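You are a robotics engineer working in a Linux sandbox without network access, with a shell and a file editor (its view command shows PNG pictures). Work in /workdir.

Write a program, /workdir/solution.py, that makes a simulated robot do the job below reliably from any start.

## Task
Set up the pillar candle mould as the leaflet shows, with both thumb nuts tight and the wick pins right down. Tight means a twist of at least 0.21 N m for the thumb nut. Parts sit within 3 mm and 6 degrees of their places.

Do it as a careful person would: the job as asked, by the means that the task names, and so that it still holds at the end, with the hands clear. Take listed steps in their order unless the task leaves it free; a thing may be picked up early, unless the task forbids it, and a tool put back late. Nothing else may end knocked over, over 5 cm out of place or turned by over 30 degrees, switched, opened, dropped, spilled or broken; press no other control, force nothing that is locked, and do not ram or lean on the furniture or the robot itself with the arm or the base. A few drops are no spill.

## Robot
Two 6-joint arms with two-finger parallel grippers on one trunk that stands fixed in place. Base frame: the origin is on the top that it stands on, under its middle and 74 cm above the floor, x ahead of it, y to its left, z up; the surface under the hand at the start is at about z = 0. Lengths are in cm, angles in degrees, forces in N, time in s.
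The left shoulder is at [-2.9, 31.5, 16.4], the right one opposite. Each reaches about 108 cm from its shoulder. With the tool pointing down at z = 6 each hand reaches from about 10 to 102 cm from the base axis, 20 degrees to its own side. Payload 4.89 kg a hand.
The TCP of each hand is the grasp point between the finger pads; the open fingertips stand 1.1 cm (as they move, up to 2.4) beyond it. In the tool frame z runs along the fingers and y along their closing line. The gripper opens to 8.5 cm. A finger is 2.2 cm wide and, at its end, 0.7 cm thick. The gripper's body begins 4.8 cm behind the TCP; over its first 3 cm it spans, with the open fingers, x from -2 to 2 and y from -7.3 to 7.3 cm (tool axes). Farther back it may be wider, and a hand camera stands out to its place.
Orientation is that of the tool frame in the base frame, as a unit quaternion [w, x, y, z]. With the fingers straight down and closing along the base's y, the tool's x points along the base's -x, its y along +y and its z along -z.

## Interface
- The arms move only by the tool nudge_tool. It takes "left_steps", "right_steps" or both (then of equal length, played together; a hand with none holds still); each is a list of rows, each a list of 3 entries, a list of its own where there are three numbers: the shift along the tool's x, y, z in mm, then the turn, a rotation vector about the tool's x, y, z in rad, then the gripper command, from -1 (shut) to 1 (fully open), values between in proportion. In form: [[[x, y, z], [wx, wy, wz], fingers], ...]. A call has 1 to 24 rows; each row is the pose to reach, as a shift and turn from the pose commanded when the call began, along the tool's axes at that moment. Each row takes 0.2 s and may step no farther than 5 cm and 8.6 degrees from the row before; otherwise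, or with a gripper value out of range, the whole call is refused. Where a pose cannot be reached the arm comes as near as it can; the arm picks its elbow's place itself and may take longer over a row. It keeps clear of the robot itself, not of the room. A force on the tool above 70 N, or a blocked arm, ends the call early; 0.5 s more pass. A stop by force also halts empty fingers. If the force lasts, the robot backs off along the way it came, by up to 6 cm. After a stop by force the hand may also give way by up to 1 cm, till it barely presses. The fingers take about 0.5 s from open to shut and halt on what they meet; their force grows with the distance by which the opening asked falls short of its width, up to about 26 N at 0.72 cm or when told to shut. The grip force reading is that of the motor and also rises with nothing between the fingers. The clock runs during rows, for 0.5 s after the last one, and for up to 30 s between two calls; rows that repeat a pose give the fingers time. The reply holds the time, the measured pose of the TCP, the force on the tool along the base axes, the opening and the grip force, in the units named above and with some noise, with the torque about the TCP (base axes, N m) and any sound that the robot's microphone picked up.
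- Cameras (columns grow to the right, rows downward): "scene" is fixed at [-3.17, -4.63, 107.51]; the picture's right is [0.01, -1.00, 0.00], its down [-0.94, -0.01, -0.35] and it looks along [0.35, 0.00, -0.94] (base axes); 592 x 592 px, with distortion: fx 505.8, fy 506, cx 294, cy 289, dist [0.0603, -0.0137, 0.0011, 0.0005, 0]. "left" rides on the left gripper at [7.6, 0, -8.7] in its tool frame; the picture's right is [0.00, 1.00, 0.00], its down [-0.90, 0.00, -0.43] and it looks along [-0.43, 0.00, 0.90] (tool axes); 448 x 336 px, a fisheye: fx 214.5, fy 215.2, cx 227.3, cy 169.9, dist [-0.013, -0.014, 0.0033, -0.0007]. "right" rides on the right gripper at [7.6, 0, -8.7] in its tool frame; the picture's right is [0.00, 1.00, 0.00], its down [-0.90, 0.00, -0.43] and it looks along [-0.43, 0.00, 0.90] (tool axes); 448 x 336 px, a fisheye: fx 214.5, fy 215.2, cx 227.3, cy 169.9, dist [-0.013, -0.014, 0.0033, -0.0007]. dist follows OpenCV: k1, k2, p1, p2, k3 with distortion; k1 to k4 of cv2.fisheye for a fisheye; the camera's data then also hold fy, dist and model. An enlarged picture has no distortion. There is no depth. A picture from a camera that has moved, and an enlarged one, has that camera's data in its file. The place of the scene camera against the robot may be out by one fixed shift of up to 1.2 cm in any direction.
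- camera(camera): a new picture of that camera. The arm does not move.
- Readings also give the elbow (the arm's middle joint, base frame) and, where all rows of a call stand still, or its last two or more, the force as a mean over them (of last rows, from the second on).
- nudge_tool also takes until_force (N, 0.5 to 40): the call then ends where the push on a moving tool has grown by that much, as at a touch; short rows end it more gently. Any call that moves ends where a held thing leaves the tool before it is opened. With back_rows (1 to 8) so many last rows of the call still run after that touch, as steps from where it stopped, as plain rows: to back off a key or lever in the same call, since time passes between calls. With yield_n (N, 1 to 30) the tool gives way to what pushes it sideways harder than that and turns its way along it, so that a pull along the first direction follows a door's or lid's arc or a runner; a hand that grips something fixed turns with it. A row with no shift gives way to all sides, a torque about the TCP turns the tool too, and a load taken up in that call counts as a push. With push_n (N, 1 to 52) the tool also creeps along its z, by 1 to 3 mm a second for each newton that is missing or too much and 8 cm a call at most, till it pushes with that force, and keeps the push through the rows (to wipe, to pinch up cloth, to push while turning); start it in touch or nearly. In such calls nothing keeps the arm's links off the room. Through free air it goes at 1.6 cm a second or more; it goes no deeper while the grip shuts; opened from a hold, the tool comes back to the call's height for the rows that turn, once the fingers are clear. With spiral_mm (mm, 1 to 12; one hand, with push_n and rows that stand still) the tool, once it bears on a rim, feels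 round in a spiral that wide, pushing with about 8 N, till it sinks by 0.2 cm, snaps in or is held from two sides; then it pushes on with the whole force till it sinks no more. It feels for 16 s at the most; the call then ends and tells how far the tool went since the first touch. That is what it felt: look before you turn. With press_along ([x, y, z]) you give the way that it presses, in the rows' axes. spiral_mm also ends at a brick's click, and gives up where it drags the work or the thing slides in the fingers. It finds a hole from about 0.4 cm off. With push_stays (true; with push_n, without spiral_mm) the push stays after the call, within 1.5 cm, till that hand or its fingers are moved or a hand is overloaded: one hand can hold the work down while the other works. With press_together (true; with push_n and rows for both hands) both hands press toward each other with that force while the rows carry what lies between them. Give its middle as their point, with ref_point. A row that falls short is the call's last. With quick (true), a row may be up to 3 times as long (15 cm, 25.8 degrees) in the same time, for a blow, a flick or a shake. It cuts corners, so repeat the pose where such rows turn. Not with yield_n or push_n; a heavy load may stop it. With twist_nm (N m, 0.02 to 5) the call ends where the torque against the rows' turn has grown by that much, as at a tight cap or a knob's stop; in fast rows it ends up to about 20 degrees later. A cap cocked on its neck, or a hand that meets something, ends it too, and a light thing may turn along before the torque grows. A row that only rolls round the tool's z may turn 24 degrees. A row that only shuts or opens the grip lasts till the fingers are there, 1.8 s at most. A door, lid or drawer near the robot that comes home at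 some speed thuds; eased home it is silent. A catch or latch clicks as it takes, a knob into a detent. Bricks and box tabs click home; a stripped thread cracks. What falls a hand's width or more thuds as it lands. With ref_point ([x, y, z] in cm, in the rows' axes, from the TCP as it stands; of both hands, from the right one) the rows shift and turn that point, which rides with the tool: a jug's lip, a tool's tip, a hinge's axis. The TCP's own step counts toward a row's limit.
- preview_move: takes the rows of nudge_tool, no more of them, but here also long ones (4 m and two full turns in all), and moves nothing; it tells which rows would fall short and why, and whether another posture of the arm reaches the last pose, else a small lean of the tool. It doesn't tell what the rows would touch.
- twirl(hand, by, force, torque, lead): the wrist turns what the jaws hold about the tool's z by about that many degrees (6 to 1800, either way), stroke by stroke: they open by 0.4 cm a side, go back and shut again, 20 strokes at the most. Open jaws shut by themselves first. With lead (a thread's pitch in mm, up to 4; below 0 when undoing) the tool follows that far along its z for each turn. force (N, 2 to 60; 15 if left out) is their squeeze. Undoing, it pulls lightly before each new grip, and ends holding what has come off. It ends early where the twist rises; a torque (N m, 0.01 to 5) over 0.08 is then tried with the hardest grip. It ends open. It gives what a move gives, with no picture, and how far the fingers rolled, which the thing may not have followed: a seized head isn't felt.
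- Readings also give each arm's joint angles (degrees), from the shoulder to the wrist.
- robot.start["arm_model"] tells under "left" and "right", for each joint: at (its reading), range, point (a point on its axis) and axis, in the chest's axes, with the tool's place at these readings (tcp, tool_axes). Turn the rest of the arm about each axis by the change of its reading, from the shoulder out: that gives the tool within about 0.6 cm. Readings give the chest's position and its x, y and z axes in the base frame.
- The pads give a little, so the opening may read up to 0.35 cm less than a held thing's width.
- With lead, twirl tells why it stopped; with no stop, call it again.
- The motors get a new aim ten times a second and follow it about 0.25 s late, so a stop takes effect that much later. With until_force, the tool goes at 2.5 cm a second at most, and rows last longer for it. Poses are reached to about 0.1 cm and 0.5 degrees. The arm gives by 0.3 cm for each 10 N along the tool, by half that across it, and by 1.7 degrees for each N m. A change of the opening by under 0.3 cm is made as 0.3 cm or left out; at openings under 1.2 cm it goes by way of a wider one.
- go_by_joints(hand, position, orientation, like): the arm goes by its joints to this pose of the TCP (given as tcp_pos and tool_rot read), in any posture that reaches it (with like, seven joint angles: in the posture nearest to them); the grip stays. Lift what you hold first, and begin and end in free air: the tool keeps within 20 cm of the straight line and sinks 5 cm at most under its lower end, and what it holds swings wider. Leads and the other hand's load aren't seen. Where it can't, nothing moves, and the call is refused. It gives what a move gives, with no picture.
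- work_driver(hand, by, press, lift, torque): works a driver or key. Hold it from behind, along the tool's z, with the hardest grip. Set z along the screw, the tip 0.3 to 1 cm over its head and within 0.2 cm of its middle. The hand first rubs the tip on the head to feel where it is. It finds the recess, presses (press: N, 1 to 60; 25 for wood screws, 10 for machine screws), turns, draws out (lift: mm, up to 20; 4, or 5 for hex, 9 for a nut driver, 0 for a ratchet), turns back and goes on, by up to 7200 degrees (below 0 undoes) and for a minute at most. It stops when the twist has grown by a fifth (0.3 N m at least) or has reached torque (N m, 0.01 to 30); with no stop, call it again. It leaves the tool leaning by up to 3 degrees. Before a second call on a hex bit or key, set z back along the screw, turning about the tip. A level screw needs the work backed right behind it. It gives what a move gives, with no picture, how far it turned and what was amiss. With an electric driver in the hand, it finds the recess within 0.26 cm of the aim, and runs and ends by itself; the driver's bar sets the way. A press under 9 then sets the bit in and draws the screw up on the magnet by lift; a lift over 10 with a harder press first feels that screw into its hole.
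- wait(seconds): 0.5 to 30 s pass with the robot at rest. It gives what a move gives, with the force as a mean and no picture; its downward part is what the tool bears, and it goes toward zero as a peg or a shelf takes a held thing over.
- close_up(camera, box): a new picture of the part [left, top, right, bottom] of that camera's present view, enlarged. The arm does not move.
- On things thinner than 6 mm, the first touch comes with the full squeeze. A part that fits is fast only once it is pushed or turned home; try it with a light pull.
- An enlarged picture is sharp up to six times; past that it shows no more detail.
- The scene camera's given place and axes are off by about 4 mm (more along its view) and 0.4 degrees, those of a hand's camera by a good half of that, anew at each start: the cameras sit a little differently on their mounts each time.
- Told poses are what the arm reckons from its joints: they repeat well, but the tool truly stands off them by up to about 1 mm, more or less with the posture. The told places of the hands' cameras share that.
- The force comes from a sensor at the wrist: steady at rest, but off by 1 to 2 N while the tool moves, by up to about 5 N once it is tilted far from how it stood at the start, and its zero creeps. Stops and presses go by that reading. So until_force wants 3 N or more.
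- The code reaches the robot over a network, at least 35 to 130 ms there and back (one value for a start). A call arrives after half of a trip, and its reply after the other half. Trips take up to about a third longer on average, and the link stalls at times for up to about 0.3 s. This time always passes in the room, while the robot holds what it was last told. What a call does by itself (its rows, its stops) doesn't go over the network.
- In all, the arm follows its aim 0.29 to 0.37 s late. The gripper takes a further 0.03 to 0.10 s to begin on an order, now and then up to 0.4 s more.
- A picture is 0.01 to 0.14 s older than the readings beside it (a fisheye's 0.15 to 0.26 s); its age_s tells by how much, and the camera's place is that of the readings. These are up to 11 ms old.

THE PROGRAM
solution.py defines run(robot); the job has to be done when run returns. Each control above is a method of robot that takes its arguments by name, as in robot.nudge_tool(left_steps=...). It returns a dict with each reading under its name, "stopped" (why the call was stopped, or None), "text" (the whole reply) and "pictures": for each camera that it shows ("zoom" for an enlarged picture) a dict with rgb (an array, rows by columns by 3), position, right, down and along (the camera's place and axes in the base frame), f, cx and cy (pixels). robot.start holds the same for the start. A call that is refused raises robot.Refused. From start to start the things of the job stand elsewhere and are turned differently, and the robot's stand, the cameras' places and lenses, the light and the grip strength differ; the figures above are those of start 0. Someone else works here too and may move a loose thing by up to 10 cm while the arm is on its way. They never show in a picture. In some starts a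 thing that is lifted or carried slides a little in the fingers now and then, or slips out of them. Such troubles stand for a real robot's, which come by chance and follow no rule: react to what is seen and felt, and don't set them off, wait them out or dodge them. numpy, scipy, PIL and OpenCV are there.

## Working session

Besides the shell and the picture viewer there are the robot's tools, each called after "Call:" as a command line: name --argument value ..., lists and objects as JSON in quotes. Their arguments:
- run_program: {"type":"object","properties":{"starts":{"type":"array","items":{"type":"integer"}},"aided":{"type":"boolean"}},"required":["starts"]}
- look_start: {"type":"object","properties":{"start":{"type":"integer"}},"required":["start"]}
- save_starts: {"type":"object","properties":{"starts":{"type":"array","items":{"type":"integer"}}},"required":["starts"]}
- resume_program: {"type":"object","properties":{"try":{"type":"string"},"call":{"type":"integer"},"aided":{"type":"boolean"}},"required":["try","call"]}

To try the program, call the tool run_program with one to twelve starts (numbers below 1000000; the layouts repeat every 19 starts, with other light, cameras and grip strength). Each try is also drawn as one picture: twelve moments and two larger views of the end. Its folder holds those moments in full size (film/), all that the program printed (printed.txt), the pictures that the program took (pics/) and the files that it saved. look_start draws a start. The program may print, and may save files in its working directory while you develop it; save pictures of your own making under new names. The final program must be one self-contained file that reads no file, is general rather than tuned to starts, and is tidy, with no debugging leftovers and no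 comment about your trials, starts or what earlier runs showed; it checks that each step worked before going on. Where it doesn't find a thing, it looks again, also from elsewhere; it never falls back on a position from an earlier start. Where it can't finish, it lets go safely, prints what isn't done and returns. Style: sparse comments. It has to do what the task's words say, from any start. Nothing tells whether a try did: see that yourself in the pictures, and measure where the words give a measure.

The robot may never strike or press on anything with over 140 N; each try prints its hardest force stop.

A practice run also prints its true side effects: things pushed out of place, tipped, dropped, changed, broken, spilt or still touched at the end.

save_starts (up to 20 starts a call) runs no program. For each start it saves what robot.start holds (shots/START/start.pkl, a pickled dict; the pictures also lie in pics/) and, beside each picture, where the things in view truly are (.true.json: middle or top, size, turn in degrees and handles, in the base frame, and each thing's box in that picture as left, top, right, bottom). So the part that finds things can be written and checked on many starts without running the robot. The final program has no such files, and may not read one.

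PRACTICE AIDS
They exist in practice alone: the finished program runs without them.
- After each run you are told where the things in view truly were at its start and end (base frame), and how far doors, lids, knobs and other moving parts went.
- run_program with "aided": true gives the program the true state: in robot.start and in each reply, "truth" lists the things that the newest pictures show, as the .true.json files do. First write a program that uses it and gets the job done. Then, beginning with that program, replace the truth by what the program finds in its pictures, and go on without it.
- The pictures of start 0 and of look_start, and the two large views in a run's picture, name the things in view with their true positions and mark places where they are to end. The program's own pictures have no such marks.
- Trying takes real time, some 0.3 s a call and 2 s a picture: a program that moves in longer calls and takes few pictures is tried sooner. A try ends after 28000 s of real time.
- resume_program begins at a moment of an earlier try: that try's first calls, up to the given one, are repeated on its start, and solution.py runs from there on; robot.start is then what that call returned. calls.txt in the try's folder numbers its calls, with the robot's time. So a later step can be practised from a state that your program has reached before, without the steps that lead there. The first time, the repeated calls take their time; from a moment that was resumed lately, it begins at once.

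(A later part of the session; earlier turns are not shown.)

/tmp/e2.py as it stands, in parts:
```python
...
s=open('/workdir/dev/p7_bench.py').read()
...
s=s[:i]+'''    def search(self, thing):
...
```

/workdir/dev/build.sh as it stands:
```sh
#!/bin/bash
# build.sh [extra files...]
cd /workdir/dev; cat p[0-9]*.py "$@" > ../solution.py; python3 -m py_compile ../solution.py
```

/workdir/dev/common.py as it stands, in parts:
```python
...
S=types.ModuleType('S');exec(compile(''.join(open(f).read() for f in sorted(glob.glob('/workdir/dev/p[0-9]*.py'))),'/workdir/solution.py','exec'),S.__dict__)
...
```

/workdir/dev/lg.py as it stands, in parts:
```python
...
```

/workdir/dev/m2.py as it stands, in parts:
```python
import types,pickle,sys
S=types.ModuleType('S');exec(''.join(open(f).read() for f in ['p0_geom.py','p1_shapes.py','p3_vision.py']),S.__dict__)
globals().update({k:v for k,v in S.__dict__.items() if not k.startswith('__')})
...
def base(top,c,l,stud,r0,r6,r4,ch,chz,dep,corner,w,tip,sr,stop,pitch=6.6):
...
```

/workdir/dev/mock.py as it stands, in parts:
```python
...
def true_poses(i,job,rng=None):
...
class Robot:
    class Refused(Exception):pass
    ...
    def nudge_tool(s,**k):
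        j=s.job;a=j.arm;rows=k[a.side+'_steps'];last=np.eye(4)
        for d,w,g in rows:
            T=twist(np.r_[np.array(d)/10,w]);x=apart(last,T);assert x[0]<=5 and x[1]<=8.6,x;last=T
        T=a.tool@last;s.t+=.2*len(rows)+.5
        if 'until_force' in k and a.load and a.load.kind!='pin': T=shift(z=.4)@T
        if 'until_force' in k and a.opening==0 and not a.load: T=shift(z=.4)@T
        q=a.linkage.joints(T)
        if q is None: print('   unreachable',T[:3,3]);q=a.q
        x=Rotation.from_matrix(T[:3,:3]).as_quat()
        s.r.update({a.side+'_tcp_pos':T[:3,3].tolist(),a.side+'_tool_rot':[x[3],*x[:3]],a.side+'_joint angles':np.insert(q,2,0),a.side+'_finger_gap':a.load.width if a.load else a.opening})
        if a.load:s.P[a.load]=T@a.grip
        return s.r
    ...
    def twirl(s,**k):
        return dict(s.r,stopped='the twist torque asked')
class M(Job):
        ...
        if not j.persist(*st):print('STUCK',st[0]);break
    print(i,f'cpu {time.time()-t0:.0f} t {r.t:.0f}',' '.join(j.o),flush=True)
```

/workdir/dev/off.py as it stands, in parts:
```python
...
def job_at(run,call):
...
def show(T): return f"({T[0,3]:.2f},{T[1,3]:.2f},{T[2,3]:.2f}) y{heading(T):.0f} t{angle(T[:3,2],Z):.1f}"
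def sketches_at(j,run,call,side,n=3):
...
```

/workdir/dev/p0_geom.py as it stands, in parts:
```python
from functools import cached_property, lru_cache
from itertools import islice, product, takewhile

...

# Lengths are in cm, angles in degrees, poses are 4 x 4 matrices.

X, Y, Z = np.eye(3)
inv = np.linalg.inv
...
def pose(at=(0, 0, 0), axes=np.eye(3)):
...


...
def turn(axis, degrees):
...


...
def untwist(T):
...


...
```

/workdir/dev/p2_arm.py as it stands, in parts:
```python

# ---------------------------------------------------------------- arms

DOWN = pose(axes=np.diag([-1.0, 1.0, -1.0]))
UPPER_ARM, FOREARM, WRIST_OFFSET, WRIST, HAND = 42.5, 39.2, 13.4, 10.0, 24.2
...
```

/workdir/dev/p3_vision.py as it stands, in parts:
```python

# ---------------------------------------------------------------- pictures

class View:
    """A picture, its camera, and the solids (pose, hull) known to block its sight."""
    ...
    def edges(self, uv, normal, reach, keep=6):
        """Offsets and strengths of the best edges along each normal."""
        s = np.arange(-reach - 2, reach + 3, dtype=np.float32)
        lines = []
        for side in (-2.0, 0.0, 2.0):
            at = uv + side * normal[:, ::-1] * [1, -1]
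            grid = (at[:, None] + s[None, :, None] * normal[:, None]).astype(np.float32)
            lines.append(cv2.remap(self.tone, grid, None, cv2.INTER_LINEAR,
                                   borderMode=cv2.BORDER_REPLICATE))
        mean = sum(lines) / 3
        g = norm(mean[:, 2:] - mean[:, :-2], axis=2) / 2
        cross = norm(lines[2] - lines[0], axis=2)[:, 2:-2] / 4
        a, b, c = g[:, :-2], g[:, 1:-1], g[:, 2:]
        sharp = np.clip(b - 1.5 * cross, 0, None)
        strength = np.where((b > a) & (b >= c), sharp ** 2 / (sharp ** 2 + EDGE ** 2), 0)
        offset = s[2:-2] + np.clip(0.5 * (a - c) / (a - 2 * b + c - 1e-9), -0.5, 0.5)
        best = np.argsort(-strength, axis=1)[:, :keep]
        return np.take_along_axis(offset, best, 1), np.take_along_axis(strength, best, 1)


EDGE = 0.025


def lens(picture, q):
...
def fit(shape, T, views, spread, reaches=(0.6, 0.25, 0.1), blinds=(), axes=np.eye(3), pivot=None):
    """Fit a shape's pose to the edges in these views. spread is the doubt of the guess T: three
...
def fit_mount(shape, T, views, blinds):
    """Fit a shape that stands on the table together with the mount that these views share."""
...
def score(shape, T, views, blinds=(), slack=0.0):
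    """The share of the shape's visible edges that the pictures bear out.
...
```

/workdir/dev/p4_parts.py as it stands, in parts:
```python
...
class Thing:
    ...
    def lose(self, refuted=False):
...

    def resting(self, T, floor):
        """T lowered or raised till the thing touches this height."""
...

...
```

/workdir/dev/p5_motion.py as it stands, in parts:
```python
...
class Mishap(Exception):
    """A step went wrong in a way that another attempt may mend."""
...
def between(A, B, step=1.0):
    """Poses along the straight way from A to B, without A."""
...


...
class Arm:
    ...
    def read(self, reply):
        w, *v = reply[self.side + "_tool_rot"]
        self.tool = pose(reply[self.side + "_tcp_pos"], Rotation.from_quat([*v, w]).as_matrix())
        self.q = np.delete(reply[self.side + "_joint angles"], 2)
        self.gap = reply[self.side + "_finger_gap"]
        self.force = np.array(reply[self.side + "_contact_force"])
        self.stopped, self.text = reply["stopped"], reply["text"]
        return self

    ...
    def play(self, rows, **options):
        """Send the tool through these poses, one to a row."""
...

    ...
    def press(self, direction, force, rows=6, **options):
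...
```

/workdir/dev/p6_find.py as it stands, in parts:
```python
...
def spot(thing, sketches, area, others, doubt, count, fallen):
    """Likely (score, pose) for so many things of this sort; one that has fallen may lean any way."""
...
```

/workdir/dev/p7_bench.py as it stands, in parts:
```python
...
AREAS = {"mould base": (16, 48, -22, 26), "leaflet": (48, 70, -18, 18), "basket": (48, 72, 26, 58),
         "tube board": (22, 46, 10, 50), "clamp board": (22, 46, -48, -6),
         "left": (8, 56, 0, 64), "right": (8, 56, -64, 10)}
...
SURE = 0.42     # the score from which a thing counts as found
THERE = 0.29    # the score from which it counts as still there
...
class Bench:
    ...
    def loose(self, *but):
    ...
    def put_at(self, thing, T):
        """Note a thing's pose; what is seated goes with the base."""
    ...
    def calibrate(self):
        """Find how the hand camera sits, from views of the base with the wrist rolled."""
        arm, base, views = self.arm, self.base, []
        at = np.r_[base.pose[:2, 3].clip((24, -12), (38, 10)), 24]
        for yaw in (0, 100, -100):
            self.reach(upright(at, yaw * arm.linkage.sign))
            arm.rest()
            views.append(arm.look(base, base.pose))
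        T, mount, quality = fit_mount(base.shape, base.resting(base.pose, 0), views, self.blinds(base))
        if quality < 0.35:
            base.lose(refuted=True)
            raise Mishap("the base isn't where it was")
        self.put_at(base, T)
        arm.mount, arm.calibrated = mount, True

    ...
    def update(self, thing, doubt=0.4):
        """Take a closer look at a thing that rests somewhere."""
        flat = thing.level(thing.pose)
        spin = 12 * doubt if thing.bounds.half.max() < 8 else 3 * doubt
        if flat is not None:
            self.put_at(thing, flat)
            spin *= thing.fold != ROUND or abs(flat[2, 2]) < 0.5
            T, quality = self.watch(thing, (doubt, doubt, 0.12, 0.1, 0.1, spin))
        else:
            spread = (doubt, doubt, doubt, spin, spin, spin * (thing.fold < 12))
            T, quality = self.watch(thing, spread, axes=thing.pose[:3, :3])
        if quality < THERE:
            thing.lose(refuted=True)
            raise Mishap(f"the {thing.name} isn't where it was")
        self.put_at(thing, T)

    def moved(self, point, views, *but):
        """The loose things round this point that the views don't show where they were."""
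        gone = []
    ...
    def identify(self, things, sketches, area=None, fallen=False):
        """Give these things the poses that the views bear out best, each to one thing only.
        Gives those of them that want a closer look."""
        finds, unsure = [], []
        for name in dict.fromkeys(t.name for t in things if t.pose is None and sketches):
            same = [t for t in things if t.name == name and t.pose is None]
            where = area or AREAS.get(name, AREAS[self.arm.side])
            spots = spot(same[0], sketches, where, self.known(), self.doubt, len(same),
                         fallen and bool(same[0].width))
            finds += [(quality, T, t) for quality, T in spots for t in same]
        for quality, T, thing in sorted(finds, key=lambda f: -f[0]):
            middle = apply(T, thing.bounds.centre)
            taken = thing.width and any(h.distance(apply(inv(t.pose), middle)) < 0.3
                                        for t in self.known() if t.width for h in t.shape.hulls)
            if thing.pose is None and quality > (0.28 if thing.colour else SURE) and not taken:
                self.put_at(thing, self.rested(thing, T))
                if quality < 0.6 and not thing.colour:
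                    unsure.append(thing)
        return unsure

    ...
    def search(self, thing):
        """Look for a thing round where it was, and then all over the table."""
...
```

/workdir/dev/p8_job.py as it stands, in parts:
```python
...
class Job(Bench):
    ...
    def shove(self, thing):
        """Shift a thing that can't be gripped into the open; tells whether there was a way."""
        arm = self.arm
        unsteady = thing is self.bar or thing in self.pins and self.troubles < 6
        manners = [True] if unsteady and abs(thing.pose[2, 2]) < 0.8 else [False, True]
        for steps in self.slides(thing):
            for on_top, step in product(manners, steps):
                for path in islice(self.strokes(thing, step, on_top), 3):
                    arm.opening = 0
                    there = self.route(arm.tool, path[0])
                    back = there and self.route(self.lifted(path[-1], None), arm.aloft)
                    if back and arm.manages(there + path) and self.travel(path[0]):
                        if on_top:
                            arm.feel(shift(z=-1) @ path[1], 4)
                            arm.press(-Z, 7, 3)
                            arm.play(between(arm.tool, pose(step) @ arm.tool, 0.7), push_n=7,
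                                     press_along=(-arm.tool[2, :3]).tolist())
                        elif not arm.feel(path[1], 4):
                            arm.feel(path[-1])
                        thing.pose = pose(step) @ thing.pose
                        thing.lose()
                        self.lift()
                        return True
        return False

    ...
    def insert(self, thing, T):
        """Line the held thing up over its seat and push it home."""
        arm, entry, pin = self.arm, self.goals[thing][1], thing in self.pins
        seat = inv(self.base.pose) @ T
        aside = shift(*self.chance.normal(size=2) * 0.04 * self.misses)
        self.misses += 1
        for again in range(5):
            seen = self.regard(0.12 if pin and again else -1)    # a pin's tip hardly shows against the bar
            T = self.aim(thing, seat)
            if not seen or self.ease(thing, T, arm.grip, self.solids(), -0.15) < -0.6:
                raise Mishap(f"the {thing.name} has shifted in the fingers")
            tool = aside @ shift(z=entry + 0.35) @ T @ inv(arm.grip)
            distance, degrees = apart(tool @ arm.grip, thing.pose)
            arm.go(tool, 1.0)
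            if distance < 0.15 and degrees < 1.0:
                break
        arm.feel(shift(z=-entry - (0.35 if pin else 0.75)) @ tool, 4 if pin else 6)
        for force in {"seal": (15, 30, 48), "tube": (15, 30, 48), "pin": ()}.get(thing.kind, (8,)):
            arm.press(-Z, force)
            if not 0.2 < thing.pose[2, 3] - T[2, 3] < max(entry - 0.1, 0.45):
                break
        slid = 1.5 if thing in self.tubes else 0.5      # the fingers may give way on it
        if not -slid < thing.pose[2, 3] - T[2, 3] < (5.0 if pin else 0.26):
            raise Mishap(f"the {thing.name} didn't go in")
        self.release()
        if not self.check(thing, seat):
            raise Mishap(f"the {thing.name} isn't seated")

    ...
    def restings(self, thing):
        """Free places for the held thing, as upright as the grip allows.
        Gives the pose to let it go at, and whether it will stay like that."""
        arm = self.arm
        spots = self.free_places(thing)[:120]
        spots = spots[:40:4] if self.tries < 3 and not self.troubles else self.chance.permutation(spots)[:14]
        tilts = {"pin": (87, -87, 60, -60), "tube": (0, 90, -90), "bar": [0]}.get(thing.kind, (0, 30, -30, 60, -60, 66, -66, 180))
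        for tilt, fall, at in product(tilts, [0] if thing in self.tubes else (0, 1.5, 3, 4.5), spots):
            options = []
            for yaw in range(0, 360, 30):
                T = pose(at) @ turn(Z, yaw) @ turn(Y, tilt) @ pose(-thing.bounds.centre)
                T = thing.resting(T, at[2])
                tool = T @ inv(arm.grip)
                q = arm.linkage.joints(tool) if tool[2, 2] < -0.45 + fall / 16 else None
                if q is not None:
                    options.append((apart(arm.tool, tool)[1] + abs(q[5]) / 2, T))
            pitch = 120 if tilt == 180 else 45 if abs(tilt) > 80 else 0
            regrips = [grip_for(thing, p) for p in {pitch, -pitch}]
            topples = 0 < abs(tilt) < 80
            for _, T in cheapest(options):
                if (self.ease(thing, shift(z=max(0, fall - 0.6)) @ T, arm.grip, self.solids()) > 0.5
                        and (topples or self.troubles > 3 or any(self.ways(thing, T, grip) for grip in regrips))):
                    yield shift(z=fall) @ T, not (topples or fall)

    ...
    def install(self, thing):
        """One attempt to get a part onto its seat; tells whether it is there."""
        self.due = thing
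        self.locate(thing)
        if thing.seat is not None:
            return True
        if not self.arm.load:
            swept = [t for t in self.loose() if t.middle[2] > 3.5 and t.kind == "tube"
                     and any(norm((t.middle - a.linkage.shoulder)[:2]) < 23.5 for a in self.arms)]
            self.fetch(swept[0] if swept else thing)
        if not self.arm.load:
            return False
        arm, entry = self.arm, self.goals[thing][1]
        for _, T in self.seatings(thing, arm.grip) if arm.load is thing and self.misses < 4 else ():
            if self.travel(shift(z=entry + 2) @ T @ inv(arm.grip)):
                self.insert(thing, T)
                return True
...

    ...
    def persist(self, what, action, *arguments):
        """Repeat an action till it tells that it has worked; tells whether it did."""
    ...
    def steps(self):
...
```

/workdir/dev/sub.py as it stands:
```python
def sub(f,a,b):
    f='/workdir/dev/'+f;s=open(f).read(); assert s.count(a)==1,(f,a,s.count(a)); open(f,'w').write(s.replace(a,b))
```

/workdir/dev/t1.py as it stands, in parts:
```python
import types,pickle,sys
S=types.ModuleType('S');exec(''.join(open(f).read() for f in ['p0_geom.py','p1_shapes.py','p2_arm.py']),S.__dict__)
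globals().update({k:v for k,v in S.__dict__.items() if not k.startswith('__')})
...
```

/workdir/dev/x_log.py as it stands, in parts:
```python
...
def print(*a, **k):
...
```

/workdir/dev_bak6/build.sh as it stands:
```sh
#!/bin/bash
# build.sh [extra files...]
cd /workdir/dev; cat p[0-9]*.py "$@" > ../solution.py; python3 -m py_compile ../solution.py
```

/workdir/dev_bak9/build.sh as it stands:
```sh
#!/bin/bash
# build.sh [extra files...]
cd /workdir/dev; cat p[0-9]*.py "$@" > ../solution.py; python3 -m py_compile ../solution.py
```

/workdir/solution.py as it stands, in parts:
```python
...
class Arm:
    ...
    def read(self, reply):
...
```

View /workdir/runs/021_start138/film.png

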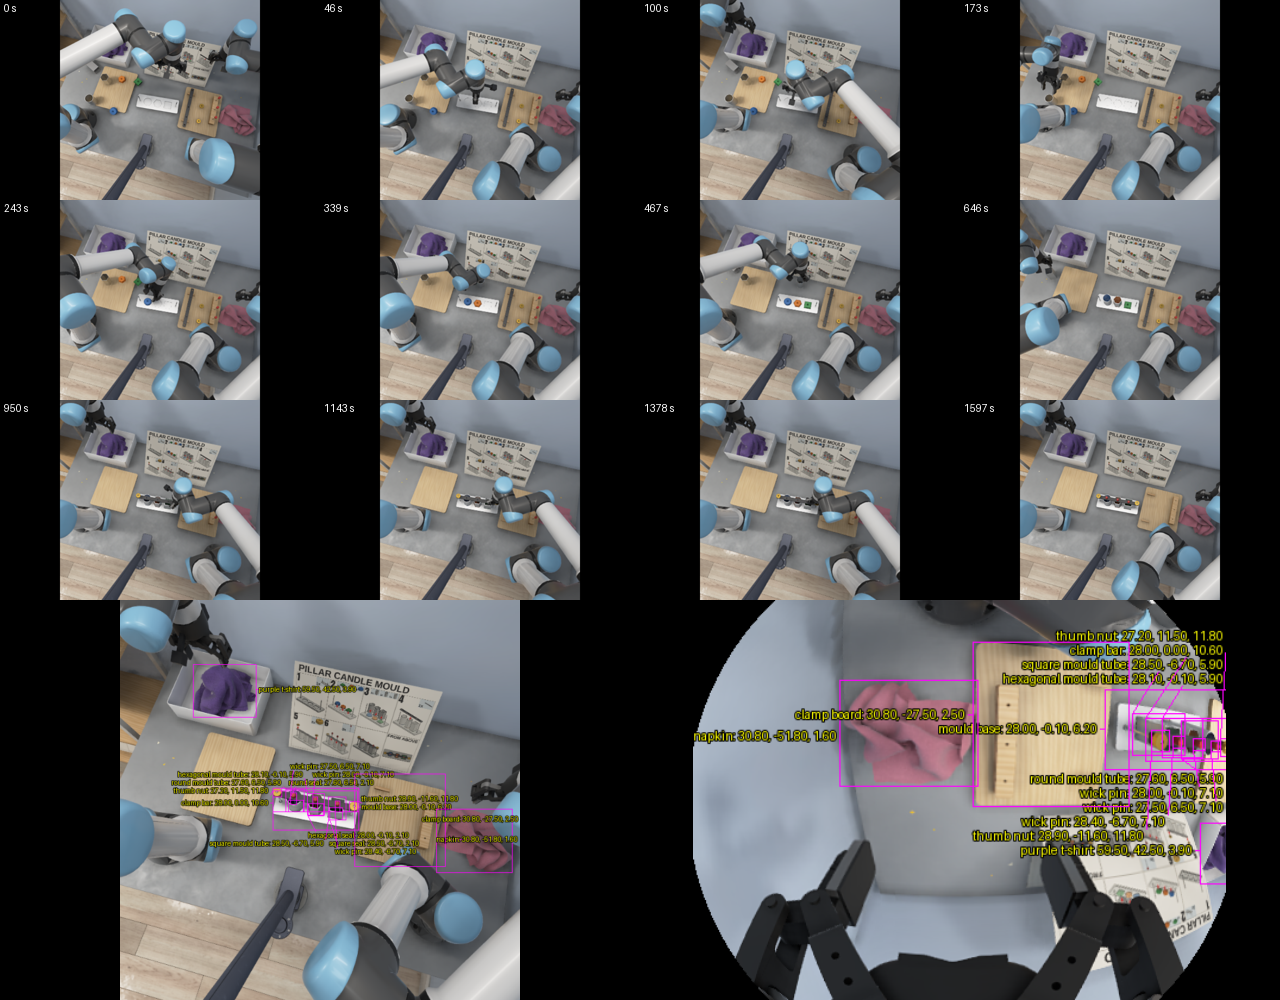

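```bash
cd /workdir; python3 dev/lg.py '021_start134' 0 260 -a | cut -c1-170 | head -60; cat dev/vs.py
```

```text
##### 021_start134
[0 0s] == looking round real 0 cpu 1
[39 19s] identify mould base MISSING
[39 19s] identify tube board (30.51,30.29,0.00) y180 t0.0 q=0.43
[42 34s] identify leaflet (56.99,0.65,0.00) y-3 t0.0 q=0.56
[42 34s] identify basket (58.52,41.46,0.00) y0 t0.0 q=0.54
[42 34s] identify tube board (30.51,30.29,0.00) y180 t0.0 q=0.43
[66 52s] identify round seal (21.51,33.51,1.40) y-2 t0.0 q=0.43
[66 52s] identify hexagonal seal MISSING
[66 52s] identify square seal (33.30,29.61,1.40) y30 t0.0 q=0.48
[66 52s] identify round tube (13.95,17.60,0.00) y-2 t0.0 q=0.47
[66 52s] identify hexagonal tube MISSING
[66 52s] identify square tube (28.51,54.24,2.20) y10 t90.0 q=0.55
[66 52s] #1 identified cpu 29 ['round tube', 'square tube']
[86 98s] identify mould base MISSING
[86 98s] identify hexagonal seal MISSING
[86 98s] identify hexagonal tube (41.38,25.20,1.40) y4 t0.0 q=0.34
[86 98s] #2 identified cpu 23 ['hexagonal tube']
[86 98s] == looking round real 355 cpu 73
[125 145s] identify mould base (29.08,0.03,0.00) y41 t0.0 q=0.61
[125 145s] identify clamp board (30.75,-26.68,0.00) y1 t0.0 q=0.66
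[147 181s] calibrated right [-0.14 -0.04 -0.16 -0.15 -0.06 -0.03] (29.03,0.03,-0.00) y40 t0.0
[147 181s] identify clamp board (30.56,-26.79,0.00) y1 t0.0 q=0.76
[147 181s] identify clamp bar (30.39,-18.79,2.55) y1 t0.0 q=0.80
[147 181s] identify thumb nut (22.85,-27.68,1.40) y22 t0.0 q=0.74
[147 181s] identify thumb nut (33.57,-26.75,1.40) y16 t0.0 q=0.73
[147 181s] identify wick pin (32.56,-34.25,1.57) y-0 t0.0 q=0.72
[147 181s] identify wick pin (26.55,-34.37,1.59) y-2 t0.0 q=0.70
[147 181s] identify wick pin (38.61,-34.07,1.56) y-0 t0.0 q=0.68
[147 181s] #3 identified cpu 22 []
[147 181s] == placing the round seal real 467 cpu 115
[172 233s] calibrated left [-0.23 0.16 0.39 0.06 -0.18 -0.05] (28.96,0.12,0.01) y40 t0.1
[177 233s] TAKE left round seal (21.51,33.51,1.40) y-52 t0.0 lean 20
[181 242s] #4 watch round seal (21.88,33.15,1.35) y-52 t0.0 q=0.76 mv [0.52 0.01]
[191 243s] !! placing the round seal: the square tube isn't where it was
[230 269s] identify square tube (30.51,45.39,2.20) y-171 t90.0 q=0.72
[230 269s] #5 identified cpu 28 []
[236 269s] TAKE left round seal (21.88,33.15,1.35) y-52 t0.0 lean 20
[240 306s] #6 watch round seal (21.88,33.13,1.38) y-52 t0.0 q=0.77 mv [0.03 0.01]
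[253 312s] #7 watch round seal (21.87,33.15,1.41) y-52 t0.0 q=0.78 mv [0.03 0.04]
[257 318s] #8 watch round seal (21.89,33.15,1.46) y-52 t0.0 q=0.71 mv [0.06 0.01]
import sys,glob
sys.path.insert(0,'/workdir/dev')
from dbg import *
run=glob.glob('/workdir/runs/'+sys.argv[1])[-1];ims=[]
H=int(sys.argv[2])
for n in sys.argv[3:]:
    for f in sorted(glob.glob(f'{run}/v{int(n):03d}_*.jpg')):
        im=np.array(Image.open(f));k=H/max(im.shape[:2]);im=cv2.resize(im,None,fx=k,fy=k,interpolation=cv2.INTER_AREA);cv2.putText(im,n,(4,18),0,.6,(255,255,0),2);ims.append(im)
sheet(ims,'/tmp/a.png',min(len(ims),max(1,1400//H)))
```

```bash
cd /workdir; for f in runs/019*/log.txt runs/020*/log.txt runs/021*/log.txt; do echo -n "$(grep -m1 'identify mould base' $f | grep -o 'q=[0-9.]*\|MISSING') $(grep -m1 'calibrated left' $f | sed 's/.*left \[//; s/\].*//' | awk '{printf "%.2f", sqrt($1*$1+$2*$2+$3*$3)}'); "; done; echo; cd dev; cat > t_base.py <<'EOF'
from off import *
run='021_start134'
j=job_at(run,0)
for a in j.arms: a.mount=np.eye(4)
sk=sketches_at(j,run,39,'left',3)
t0=time.time()
f=spot(j.base,sk,AREAS['mould base'],[],j.doubt,1,False)
for q,T in sorted(f,key=lambda f:-f[0]): print(f'{q:.2f}',show(T),[round(fit(j.base.shape,T,[s.view],(0.5,0.5,0.5,1,1,2),(0.8,0.4,0.15))[1],2) for s in sk])
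print(time.time()-t0)
T=max(f,key=lambda f:f[0])[1]
T,m,q=fit_mount(j.base.shape,j.base.resting(T,0),[s.view for s in sk],[]);print(show(T),untwist(m)*[1,1,1,57,57,57],q)
EOF
timeout 300 python3 -u t_base.py
```

```text
q=0.52 0.31; q=0.47 0.26; q=0.58 0.38; q=0.40 0.67; q=0.50 0.29; q=0.79 0.25; q=0.77 0.09; q=0.65 0.38; q=0.54 0.60; q=0.67 0.34; q=0.49 0.41; q=0.79 0.21; q=0.70 0.18; q=0.72 0.24; q=0.63 0.21; q=0.68 0.13; q=0.73 0.38; q=0.84 0.19; q=0.67 0.14; q=0.65 0.38; q=0.60 0.22; q=0.52 0.49; q=0.70 0.15; MISSING 0.48; q=0.67 0.16; q=0.65 0.15; q=0.78 0.13; q=0.75 0.27; q=0.74 0.22; q=0.62 0.24; 
0.40 (28.59,-0.12,0.20) y40 t0.0 [0.84, 0.8, 0.81]
0.31 (28.63,-0.08,0.13) y-140 t0.0 [0.63, 0.61, 0.62]
0.20 (33.66,4.18,0.06) y-140 t0.0 [0.39, 0.36, 0.37]
0.17 (27.41,-1.11,0.08) y40 t0.0 [0.35, 0.4, 0.33]
0.16 (28.02,0.76,0.03) y30 t0.0 [0.21, 0.21, 0.21]
0.15 (28.07,0.64,0.06) y47 t0.0 [0.84, 0.8, 0.57]
0.14 (34.71,-18.90,-0.05) y-174 t0.0 [0.19, 0.0, 0.15]
9.190922260284424
(28.95,0.13,0.00) y40 t0.0 [-0.23  0.07  0.39 -0.02 -0.19 -0.06] 0.7976131869697127
```

```bash
cd /workdir; cat runs/01[5-9]*/printed.txt runs/02*/printed.txt | grep -v '^\[' | sed 's/^[^:]*: //' | sed 's/round \|hexagonal \|square //' | sort | uniq -c | sort -rn | head -40; ls runs | wc -l;  grep -l "base isn't" runs/*/printed.txt
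```

```text
     47 no free way for the right arm
     43 the wick pin is nowhere to be seen
     40 The mould is set up.
     27 the seal is not in the hand
     25 the wick pin is not in the hand
     24 the tube is not in the hand
     23 the hands can't get at the seal
     22 the thumb nut is not in the hand
     22 the hands can't get at the wick pin
     21 the seal is nowhere to be seen
     13 the hands can't get at the thumb nut
     13 no room the thumb nut
     11 the tube isn't where it was
      9 the clamp bar is not in the hand
      8 the thumb nut isn't where it was
      8 the seal isn't where it was
      7 no room the wick pin
      6 the wick pin isn't where it was
      6 the right arm stopped in row 13 (right hand): the arm was blocked (forearm on something outside); the commanded pose is now the measured one
      6 the mould base isn't where it was
      6 no room the round seal
      5 the wick pin didn't go in
      4 the wick pin isn't seated
      4 the thumb nut didn't go in
      3 no free place for the seal
      3 no free place for the clamp bar
      2 the tube didn't go in
      2 setting the tube's wick pin.
      2 setting the tube's wick pin, setting the hexagonal tube's wick pin, setting the square tube's wick pin.
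      2 placing the thumb nut, setting the tube's wick pin, setting the hexagonal tube's wick pin, setting the square tube's wick pin.
      2 placing the seal, placing the hexagonal seal, placing the square seal, placing the round tube, placing the hexagonal tube, placing the square tube, placing the clamp bar, placing the thumb nut, setting the round tube's wick pin, setting the hexagonal tube's wick pin, setting the square tube's wick pin.
      2 no room the square seal
      2 no room the hexagonal tube
      1 the tube isn't seated
      1 the thumb nut lies the other way up
      1 the seal isn't seated
      1 the seal didn't go in
      1 the hands can't get at the tube
      1 the fingers met something by the seal
      1 the clamp bar has shifted in the fingers
81
runs/015_start38/printed.txt
runs/015_start44/printed.txt
```

```bash
cd /workdir; for s in 38 44; do grep -n -B3 -A4 "base isn't" runs/015_start$s/log.txt | cut -c1-170 | head -24; echo; done; grep -l "no free way for the right" runs/*/printed.txt; grep -l "forearm on" runs/*/printed.txt
```

```text
107-[453 386s] INSERT square tube (27.85,2.97,1.63) y-39 t0.0
108-[456 387s] #58 regard square tube (27.87,3.07,4.99) y-40 t0.6 q=0.03 gap 4.43 dg [0. 0. 0. 0. 0. 0.] err [ 1.05 -1.57  2.44] tt14
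109-[460 387s] #59 watch mould base (32.75,-1.62,0.11) y-39 t0.0 q=0.08 mv [0.48 0.5 ] err [0.75 1.28 0.11] tt0
110:[460 387s] !! placing the square tube: the mould base isn't where it was
111-[498 418s]   identify mould base (31.93,-2.93,-0.06) y-31 t0.0 q=0.59 err [-0.07 -0.03 -0.06] tt0
112-[499 436s] INSERT square tube (26.26,0.45,1.64) y-31 t0.0
113-[502 437s] #60 regard square tube (26.62,0.49,5.77) y-31 t0.9 q=0.03 gap 4.43 dg [0. 0. 0. 0. 0. 0.] err [ 1.36 -1.34  2.22] tt14
114-[506 437s] #61 watch mould base (31.94,-2.92,-0.05) y-31 t0.0 q=0.57 mv [0.06 0.06] err [-0.06 -0.02 -0.05] tt0

49-[219 237s] INSERT hexagonal seal (34.43,16.63,1.26) y-73 t0.1
50-[221 238s] #26 regard hexagonal seal (34.41,16.70,3.66) y-74 t1.2 q=0.65 gap 3.59 dg [-0.05 -0.03 -0.04 -0.18  0.97 -0.19] err [-0.09 -0.02  0.14] tt1
51-[227 238s] #27 watch mould base (34.36,16.65,0.15) y167 t0.1 q=0.40 mv [0.17 0.17] err [-0.15  0.05  0.15] tt0
52:[227 238s] !! placing the hexagonal seal: the mould base isn't where it was
53-[265 271s]   identify mould base (34.44,16.62,0.06) y167 t0.0 q=0.81 err [-0.06  0.02  0.06] tt0
54-[266 287s] INSERT hexagonal seal (34.44,16.62,1.26) y-73 t0.0
55-[268 288s] #28 regard hexagonal seal (34.48,16.71,3.68) y-73 t0.6 q=0.67 gap 3.59 dg [-0.03  0.02 -0.02 -0.1   0.28  0.06] err [-0.11  0.01  0.06] tt0
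56-[274 288s] #29 watch mould base (34.37,16.67,0.14) y167 t0.1 q=0.40 mv [0.16 0.13] err [-0.14  0.07  0.14] tt0
57:[274 288s] !! placing the hexagonal seal: the mould base isn't where it was
58-[312 322s]   identify mould base (34.45,16.63,0.08) y167 t0.0 q=0.82 err [-0.05  0.03  0.08] tt0
59-[313 336s] INSERT hexagonal seal (34.45,16.63,1.28) y-73 t0.0
60-[315 337s] #30 regard hexagonal seal (34.45,16.59,3.76) y-73 t0.1 q=0.67 gap 3.59 dg [-0.   -0.   -0.01 -0.02 -0.03 -0.01] err [-0.05 -0.01  0.14] tt0
61-[321 337s] #31 watch mould base (34.36,16.67,0.12) y167 t0.1 q=0.39 mv [0.15 0.16] err [-0.15  0.07  0.12] tt0
62:[321 337s] !! placing the hexagonal seal: the mould base isn't where it was
63-[359 370s]   identify mould base (34.47,16.64,0.05) y-13 t0.0 q=0.62 err [-0.03  0.04  0.05] tt0
64-[360 387s] INSERT hexagonal seal (34.47,16.64,1.25) y-73 t0.0
65-[362 388s] #32 regard hexagonal seal (34.51,16.68,3.41) y-73 t0.5 q=0.69 gap 3.59 dg [ 0.06  0.01 -0.26  0.34  0.13 -0.09] err [-0.1  -0.02  0.09] tt0
66-[368 388s] #33 watch mould base (34.37,16.66,0.10) y-13 t0.1 q=0.26 mv [0.14 0.14] err [-0.13  0.06  0.1 ] tt0
67:[368 388s] !! placing the hexagonal seal: the mould base isn't where it was
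68-[406 421s]   identify mould base (34.44,16.61,0.09) y167 t0.0 q=0.81 err [-0.06  0.01  0.09] tt0
69-[407 437s] INSERT hexagonal seal (34.44,16.61,1.29) y-73 t0.0
70-[409 438s] #34 regard hexagonal seal (34.46,16.68,3.23) y-73 t5.8 q=0.60 gap 3.59 dg [-0.07  0.01 -0.44  0.23  5.77  0.2 ] err [-0.12  0.09  0.11] tt5
71-[415 438s] #35 watch mould base (34.38,16.66,0.13) y167 t0.1 q=0.40 mv [0.15 0.11] err [-0.13  0.06  0.13] tt0
72:[415 438s] !! placing the hexagonal seal: the mould base isn't where it was

runs/018_start88/printed.txt
runs/008_start11/printed.txt
runs/008_start9/printed.txt
runs/015_start44/printed.txt
```

```bash
cd /workdir && cat > /tmp/e3.py <<'EOF'
import sys; sys.path.insert(0,'/workdir/dev')
from sub import sub
sub('p7_bench.py','''        self.put_at(base, T)
        arm.mount''','''        self.put_at(base, max((T, T @ turn(Z, 180)), key=lambda P: score(base.distant, P, views)))
        arm.mount''')
sub('p7_bench.py','''        if quality < THERE:
            thing.lose(refuted=True)
            raise Mishap(f"the {thing.name} isn't where it was")
        self.put_at(thing, T)
''','''        if quality < THERE:
            if thing.seat is not None:      # it may have gone along with the base
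                self.update(self.base)
            thing.lose(refuted=True)
            raise Mishap(f"the {thing.name} isn't where it was")
        self.put_at(thing, T)
''')
sub('p7_bench.py','''            if thing.pose is None and quality > (0.28 if thing.colour else SURE) and not taken:
''','''            lenient = thing.colour or thing is self.base and not self.arm.calibrated
            if thing.pose is None and quality > (0.28 if lenient else SURE) and not taken:
''')
sub('p8_job.py','''        if thing.seat is not None:
            return True
        if not self.arm.load:
            swept''','''        if thing.seat is not None or thing.pose is None:
            return thing.seat is not None
        if not self.arm.load:
            swept''')
EOF
python3 /tmp/e3.py; cd dev; cat > fuzz.py <<'EOF'
from mock import *
import traceback,collections
class FR(Robot):
    def nudge_tool(s,**k):
        a=s.job.arm
        if R.random()<.002: raise s.Refused('refused')
        r=dict(Robot.nudge_tool(s,**k))
        if a.load and R.random()<.02:
            t=a.load;s.P[t]=s.P0[t];r[a.side+'_finger_gap']=s.r[a.side+'_finger_gap']=0
        if R.random()<.006: r['stopped']='was blocked'
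        return r
    def twirl(s,**k):
        return dict(s.r,stopped=R.choice(['the twist torque asked','slip',None],p=[.7,.2,.1]))
class F(M):
    def watch(s,t,*a,**k):
        T,q=M.watch(s,t,*a,**k);return T,(q if R.random()>.04 else R.choice([.1,.33,.45]))
    def regard(s,*a):return R.random()>.04
    def review(s,t):
        if R.random()<.05 and s.loose(t): R.choice(s.loose(t)).lose(True);raise Mishap('review')
    def audit(s,p,sk):
        for t in s.loose():
            if R.random()<.1:t.lose()
    def glance(s,L,height=33): return M.glance(s,L[:1],height)
    def identify(s,things,sk,area=None,fallen=False):
        for t in things:
            if t.pose is None and sk and R.random()>.2:s.put_at(t,s.robot.P[t])
        return []
    def calibrate(s):
        if R.random()<.15: s.base.lose(True);raise Mishap('cal')
        M.calibrate(s)
S.print=lambda *a:C.update([a[0].split(': ')[-1].replace('round ','').replace('square ','').replace('hexagonal ','')[:40]])
C=collections.Counter()
for seed in map(int,sys.argv[1:]):
    R=np.random.default_rng(seed);i=seed%19
    r=FR(i);j=r.job=F(r);r.P=true_poses(i,j);r.P0=dict(r.P);j.o=[];t0=time.time();res='ok'
    try:
        for st in j.steps():
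            if not j.persist(*st):res='STUCK '+st[0];break
        if not j.persist('end',j.finish):res+=' NOEND'
    except Exception: res=traceback.format_exc()[-900:]
    print(seed,f'cpu {time.time()-t0:.0f}',res,flush=True)
print(C.most_common(14))
EOF
(timeout 560 python3 -u fuzz.py $(seq 100 111) > /tmp/f1 2>&1 & timeout 560 python3 -u fuzz.py $(seq 112 123) > /tmp/f2 2>&1; wait); cat /tmp/f1 /tmp/f2 | grep -v unreach | cut -c1-400
```

```text
100 cpu 18 ok
101 cpu 72 ok
102 cpu 19 ok
103 cpu 19 ok
104 cpu 15 ok
105 cpu 26 ok
106 cpu 15 ok
107 cpu 28 ok
108 cpu 19 ok
109 cpu 27 ok
110 cpu 23 ok
111 cpu 19 ok
[('the tube is not in the hand', 11), ('review', 10), ('refused', 10), ("the mould base isn't where it was", 8), ('the seal has shifted in the fingers', 8), ('the wick pin is not in the hand', 6), ('cal', 6), ('the seal is not in the hand', 6), ('the tube has shifted in the fingers', 5), ('the left arm was blocked', 5), ('the right arm was blocked', 4), ('the clamp bar is not in the hand', 4), ('t
112 cpu 14 ok
113 cpu 16 ok
114 cpu 15 ok
115 cpu 18 ok
116 cpu 19 ok
117 cpu 17 ok
118 cpu 17 ok
119 cpu 17 ok
120 cpu 122 ok
121 cpu 17 ok
122 cpu 17 ok
123 cpu 16 ok
[('the left arm was blocked', 12), ('review', 11), ('the wick pin is not in the hand', 9), ('the tube is not in the hand', 8), ('the thumb nut is not in the hand', 8), ('refused', 7), ('the seal has shifted in the fingers', 6), ('the right arm was blocked', 5), ("the thumb nut isn't where it was", 4), ('the tube has shifted in the fingers', 4), ('the thumb nut has shifted in the fingers', 4), ('th
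```

```bash
cd /workdir; dev/build.sh; awk 'length>120{print FILENAME": "FNR": "length}' dev/p*.py; python3 - <<'EOF'
import ast,re,collections
src=open('/workdir/solution.py').read();t=ast.parse(src)
names=collections.Counter(re.findall(r'[A-Za-z_][A-Za-z_0-9]*',src))
for n in ast.walk(t):
    if isinstance(n,(ast.FunctionDef,ast.ClassDef)) and names[n.name]<2: print('unused def',n.name)
    if isinstance(n,ast.Name) and isinstance(n.ctx,ast.Store) and names[n.id]<2: print('unused var',n.id)
    if isinstance(n,ast.arg) and names[n.arg]<2: print('unused arg',n.arg)
stores={n.attr for n in ast.walk(t) if isinstance(n,ast.Attribute) and isinstance(n.ctx,ast.Store)}
loads={n.attr for n in ast.walk(t) if isinstance(n,ast.Attribute) and isinstance(n.ctx,ast.Load)}
print('attrs never read',stores-loads)
for f in ast.walk(t):
    if isinstance(f,ast.FunctionDef):
        st={n.id for n in ast.walk(f) if isinstance(n,ast.Name) and isinstance(n.ctx,ast.Store)}|{a.arg for a in f.args.args}
        ld={n.id for n in ast.walk(f) if isinstance(n,ast.Name) and isinstance(n.ctx,ast.Load)}
        u=st-ld-{'_','self'}
        if u: print(f.name,u)
print(len(src.splitlines()), 'lines;', sum('#' in l for l in src.splitlines()),'comment lines')
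EOF
grep -n "start\b" solution.py | head; grep -n "options" solution.py | sed -n 1,8p
```

```text
dev/p8_job.py: 376: 130
unused def run
attrs never read {'force', 'text'}
1916 lines; 56 comment lines
230:    def __init__(self, start, side):
231:        model = start["arm_model"][side]
232:        self.shoulder = np.add(model["point"][0], start["chest position"])
265:        """The tool pose, and the links as (start, end, radius), at these joint angles."""
409:    Several chains start from different guesses, as parallel edges give false optima."""
690:        self.linkage = Linkage(robot.start, side)
692:        self.lens = robot.start["pictures"][side]
693:        self.eye = inv(self.read(robot.start).tool) @ View(self.lens, self.mount).told
784:    def play(self, rows, **options):
787:            self.take_in(self.robot.nudge_tool(**self.steps(rows[i:i + 24]), **options))
810:    def press(self, direction, force, rows=6, **options):
812:        self.play([self.tool] * rows, push_n=force, press_along=along, **options)
1352:    options = [(abs(p) / 20 + max(0, abs(p) - 45) / 5 + cost, grip_for(thing, p) @ variant)
1355:        options += [(cost + 1, shift(z=0.9) @ grip) for cost, grip in options if 60 < lean(grip) < 100]
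1356:    return cheapest(options)
1359:def cheapest(options):
```

```bash
cd /workdir && cat > /tmp/e4.py <<'EOF'
import sys; sys.path.insert(0,'/workdir/dev')
from sub import sub
sub('p5_motion.py','''        self.force = np.array(reply[self.side + "_contact_force"])
        self.stopped, self.text = reply["stopped"], reply["text"]
''','''        self.stopped = reply["stopped"]
''')
sub('p5_motion.py','''    def press(self, direction, force, rows=6, **options):
        along = (self.tool[:3, :3].T @ direction).tolist()
        self.play([self.tool] * rows, push_n=force, press_along=along, **options)
''','''    def press(self, force, rows=None):
        """Bear straight down with this force, standing still or along these poses."""
        self.play(rows or [self.tool] * 6, push_n=force, press_along=(-self.tool[2, :3]).tolist())
''')
sub('p8_job.py','''                            arm.press(-Z, 7, 3)
                            arm.play(between(arm.tool, pose(step) @ arm.tool, 0.7), push_n=7,
                                     press_along=(-arm.tool[2, :3]).tolist())
''','''                            arm.press(7, [arm.tool] * 3)
                            arm.press(7, between(arm.tool, pose(step) @ arm.tool, 0.7))
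''')
sub('p8_job.py','''            arm.press(-Z, force)
            if not 0.2''','''            arm.press(force)
            if not 0.2''')
sub('p8_job.py','''            arm.press(-Z, force)
            short''','''            arm.press(force)
            short''')
sub('p8_job.py','''        tilts = {"pin": (87, -87, 60, -60), "tube": (0, 90, -90), "bar": [0]}.get(thing.kind, (0, 30, -30, 60, -60, 66, -66, 180))
''','''        tilts = {"pin": (87, -87, 60, -60), "tube": (0, 90, -90), "bar": [0]}
        tilts = tilts.get(thing.kind, (0, 30, -30, 60, -60, 66, -66, 180))
''')
sub('p0_geom.py','''from functools import cached_property, lru_cache
''','''"""Sets up the pillar candle mould in the leaflet's order: seals, tubes, clamp bar, thumb nuts, wick pins.

Things are found by fitting the edges of their shapes to the pictures of the hand cameras.
Lengths are in cm, angles in degrees, and poses are 4 x 4 matrices.
"""
from functools import cached_property, lru_cache
''')
sub('p0_geom.py','''# Lengths are in cm, angles in degrees, poses are 4 x 4 matrices.

''','')
sub('p3_vision.py','''        return np.take_along_axis(offset, best, 1), np.take_along_axis(strength, best, 1)


EDGE = 0.025

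''','''        return np.take_along_axis(offset, best, 1), np.take_along_axis(strength, best, 1)

''')
sub('p3_vision.py','''pictures

class View:''','''pictures

EDGE = 0.025    # the slope of tone that counts as half an edge


class View:''')
sub('p2_arm.py','''
# ---------------------------------------------------------------- arms''','''

# ---------------------------------------------------------------- arms''')
sub('p3_vision.py','''
# ---------------------------------------------------------------- pictures''','''

# ---------------------------------------------------------------- pictures''')
EOF
python3 /tmp/e4.py; grep -n "\.force\|\.text" dev/x_log.py dev/x_drop.py dev/mock.py; dev/build.sh; grep -n -B3 -- "# -----" solution.py | cut -c1-90 | head -50; cd dev; timeout 100 python3 -u mock.py 3 6 | cut -c1-150; cd ..; dev/build.sh x_log.py
```

```text
75-    return turn(axis, angle(a, b))
76-
77-
78:# ---------------------------------------------------------------- shapes
--
195-        return rows
196-
197-
198:# ---------------------------------------------------------------- arms
--
288-
289-
290-
291:# ---------------------------------------------------------------- pictures
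--
480-    return float(sum(borne) / (sum(t["weight"].sum() for t in traces) + 3))
481-
482-
483:# ---------------------------------------------------------------- the things
--
634-    return Thing("basket", shape, 2, 0.45, [(box((-8.5, 8.5), (-12, 12), (9, 13.5)), 0
635-
636-
637:# ---------------------------------------------------------------- moving
--
849-        return self.tiles(low, high, int(np.clip(max(high - low) + 1, 80, 170)))
850-
851-
852:# ---------------------------------------------------------------- finding
--
1005-    return found
1006-
1007-
1008:# ---------------------------------------------------------------- the bench
--
1323-                self.identify([thing, *missing], sketches, area, fallen=area is not T
1324-
1325-
1326:# ---------------------------------------------------------------- the job
3 cpu 13 t 512 rotu/20 >(28,16) rose/20 hese sqse rotu hetu sqtu R:clba R:thnu R:thnu R:wipi R:wipi R:wipi
6 cpu 73 t 559 views2/3 rotu/45 >(24,6) rose/30 hese sqse/10 rotu hetu sqtu clba thnu thnu wipi/10 wipi/20 wipi/10
```

```bash
cd /workdir && python3 - <<'EOF'
import sys; sys.path.insert(0,'/workdir/dev')
f='/workdir/dev/p2_arm.py';s=open(f).read().rstrip('\n')+'\n';open(f,'w').write(s)
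EOF
dev/build.sh x_log.py
cat > dev/judge.py <<'EOF'
# judge.py RUN : last twirl replies per start
import sys,glob,re
for d in sorted(glob.glob('/workdir/runs/'+sys.argv[1])):
    L=open(d+'/log.txt').read().splitlines()
    tw=[l for l in L if 'twirl' in l and "'torque': 0.33" in l]
    print(d.split('/')[-1],[('T' if 'torque asked' in l else 's')+re.search(r'rolled: ([-\d]+)',l)[1] for l in tw])
EOF
python3 dev/judge.py '021_*'
```

```text
021_start131 ['s177', 'T25', 'T33', 'T0']
021_start132 ['T188', 'T527', 'T0']
021_start133 ['T188', 'T0', 'T0']
021_start134 ['T179', 'T1', 'T1']
021_start135 ['T182', 'T0', 'T26']
021_start136 ['T170', 'T0', 'T7']
021_start137 ['T240', 'T0', 'T5']
021_start138 ['T179', 'T56', 's690', 's62', 's339', 'T0']
021_start139 ['T218', 'T0', 'T0']
021_start140 ['T199', 'T0', 'T34']
```

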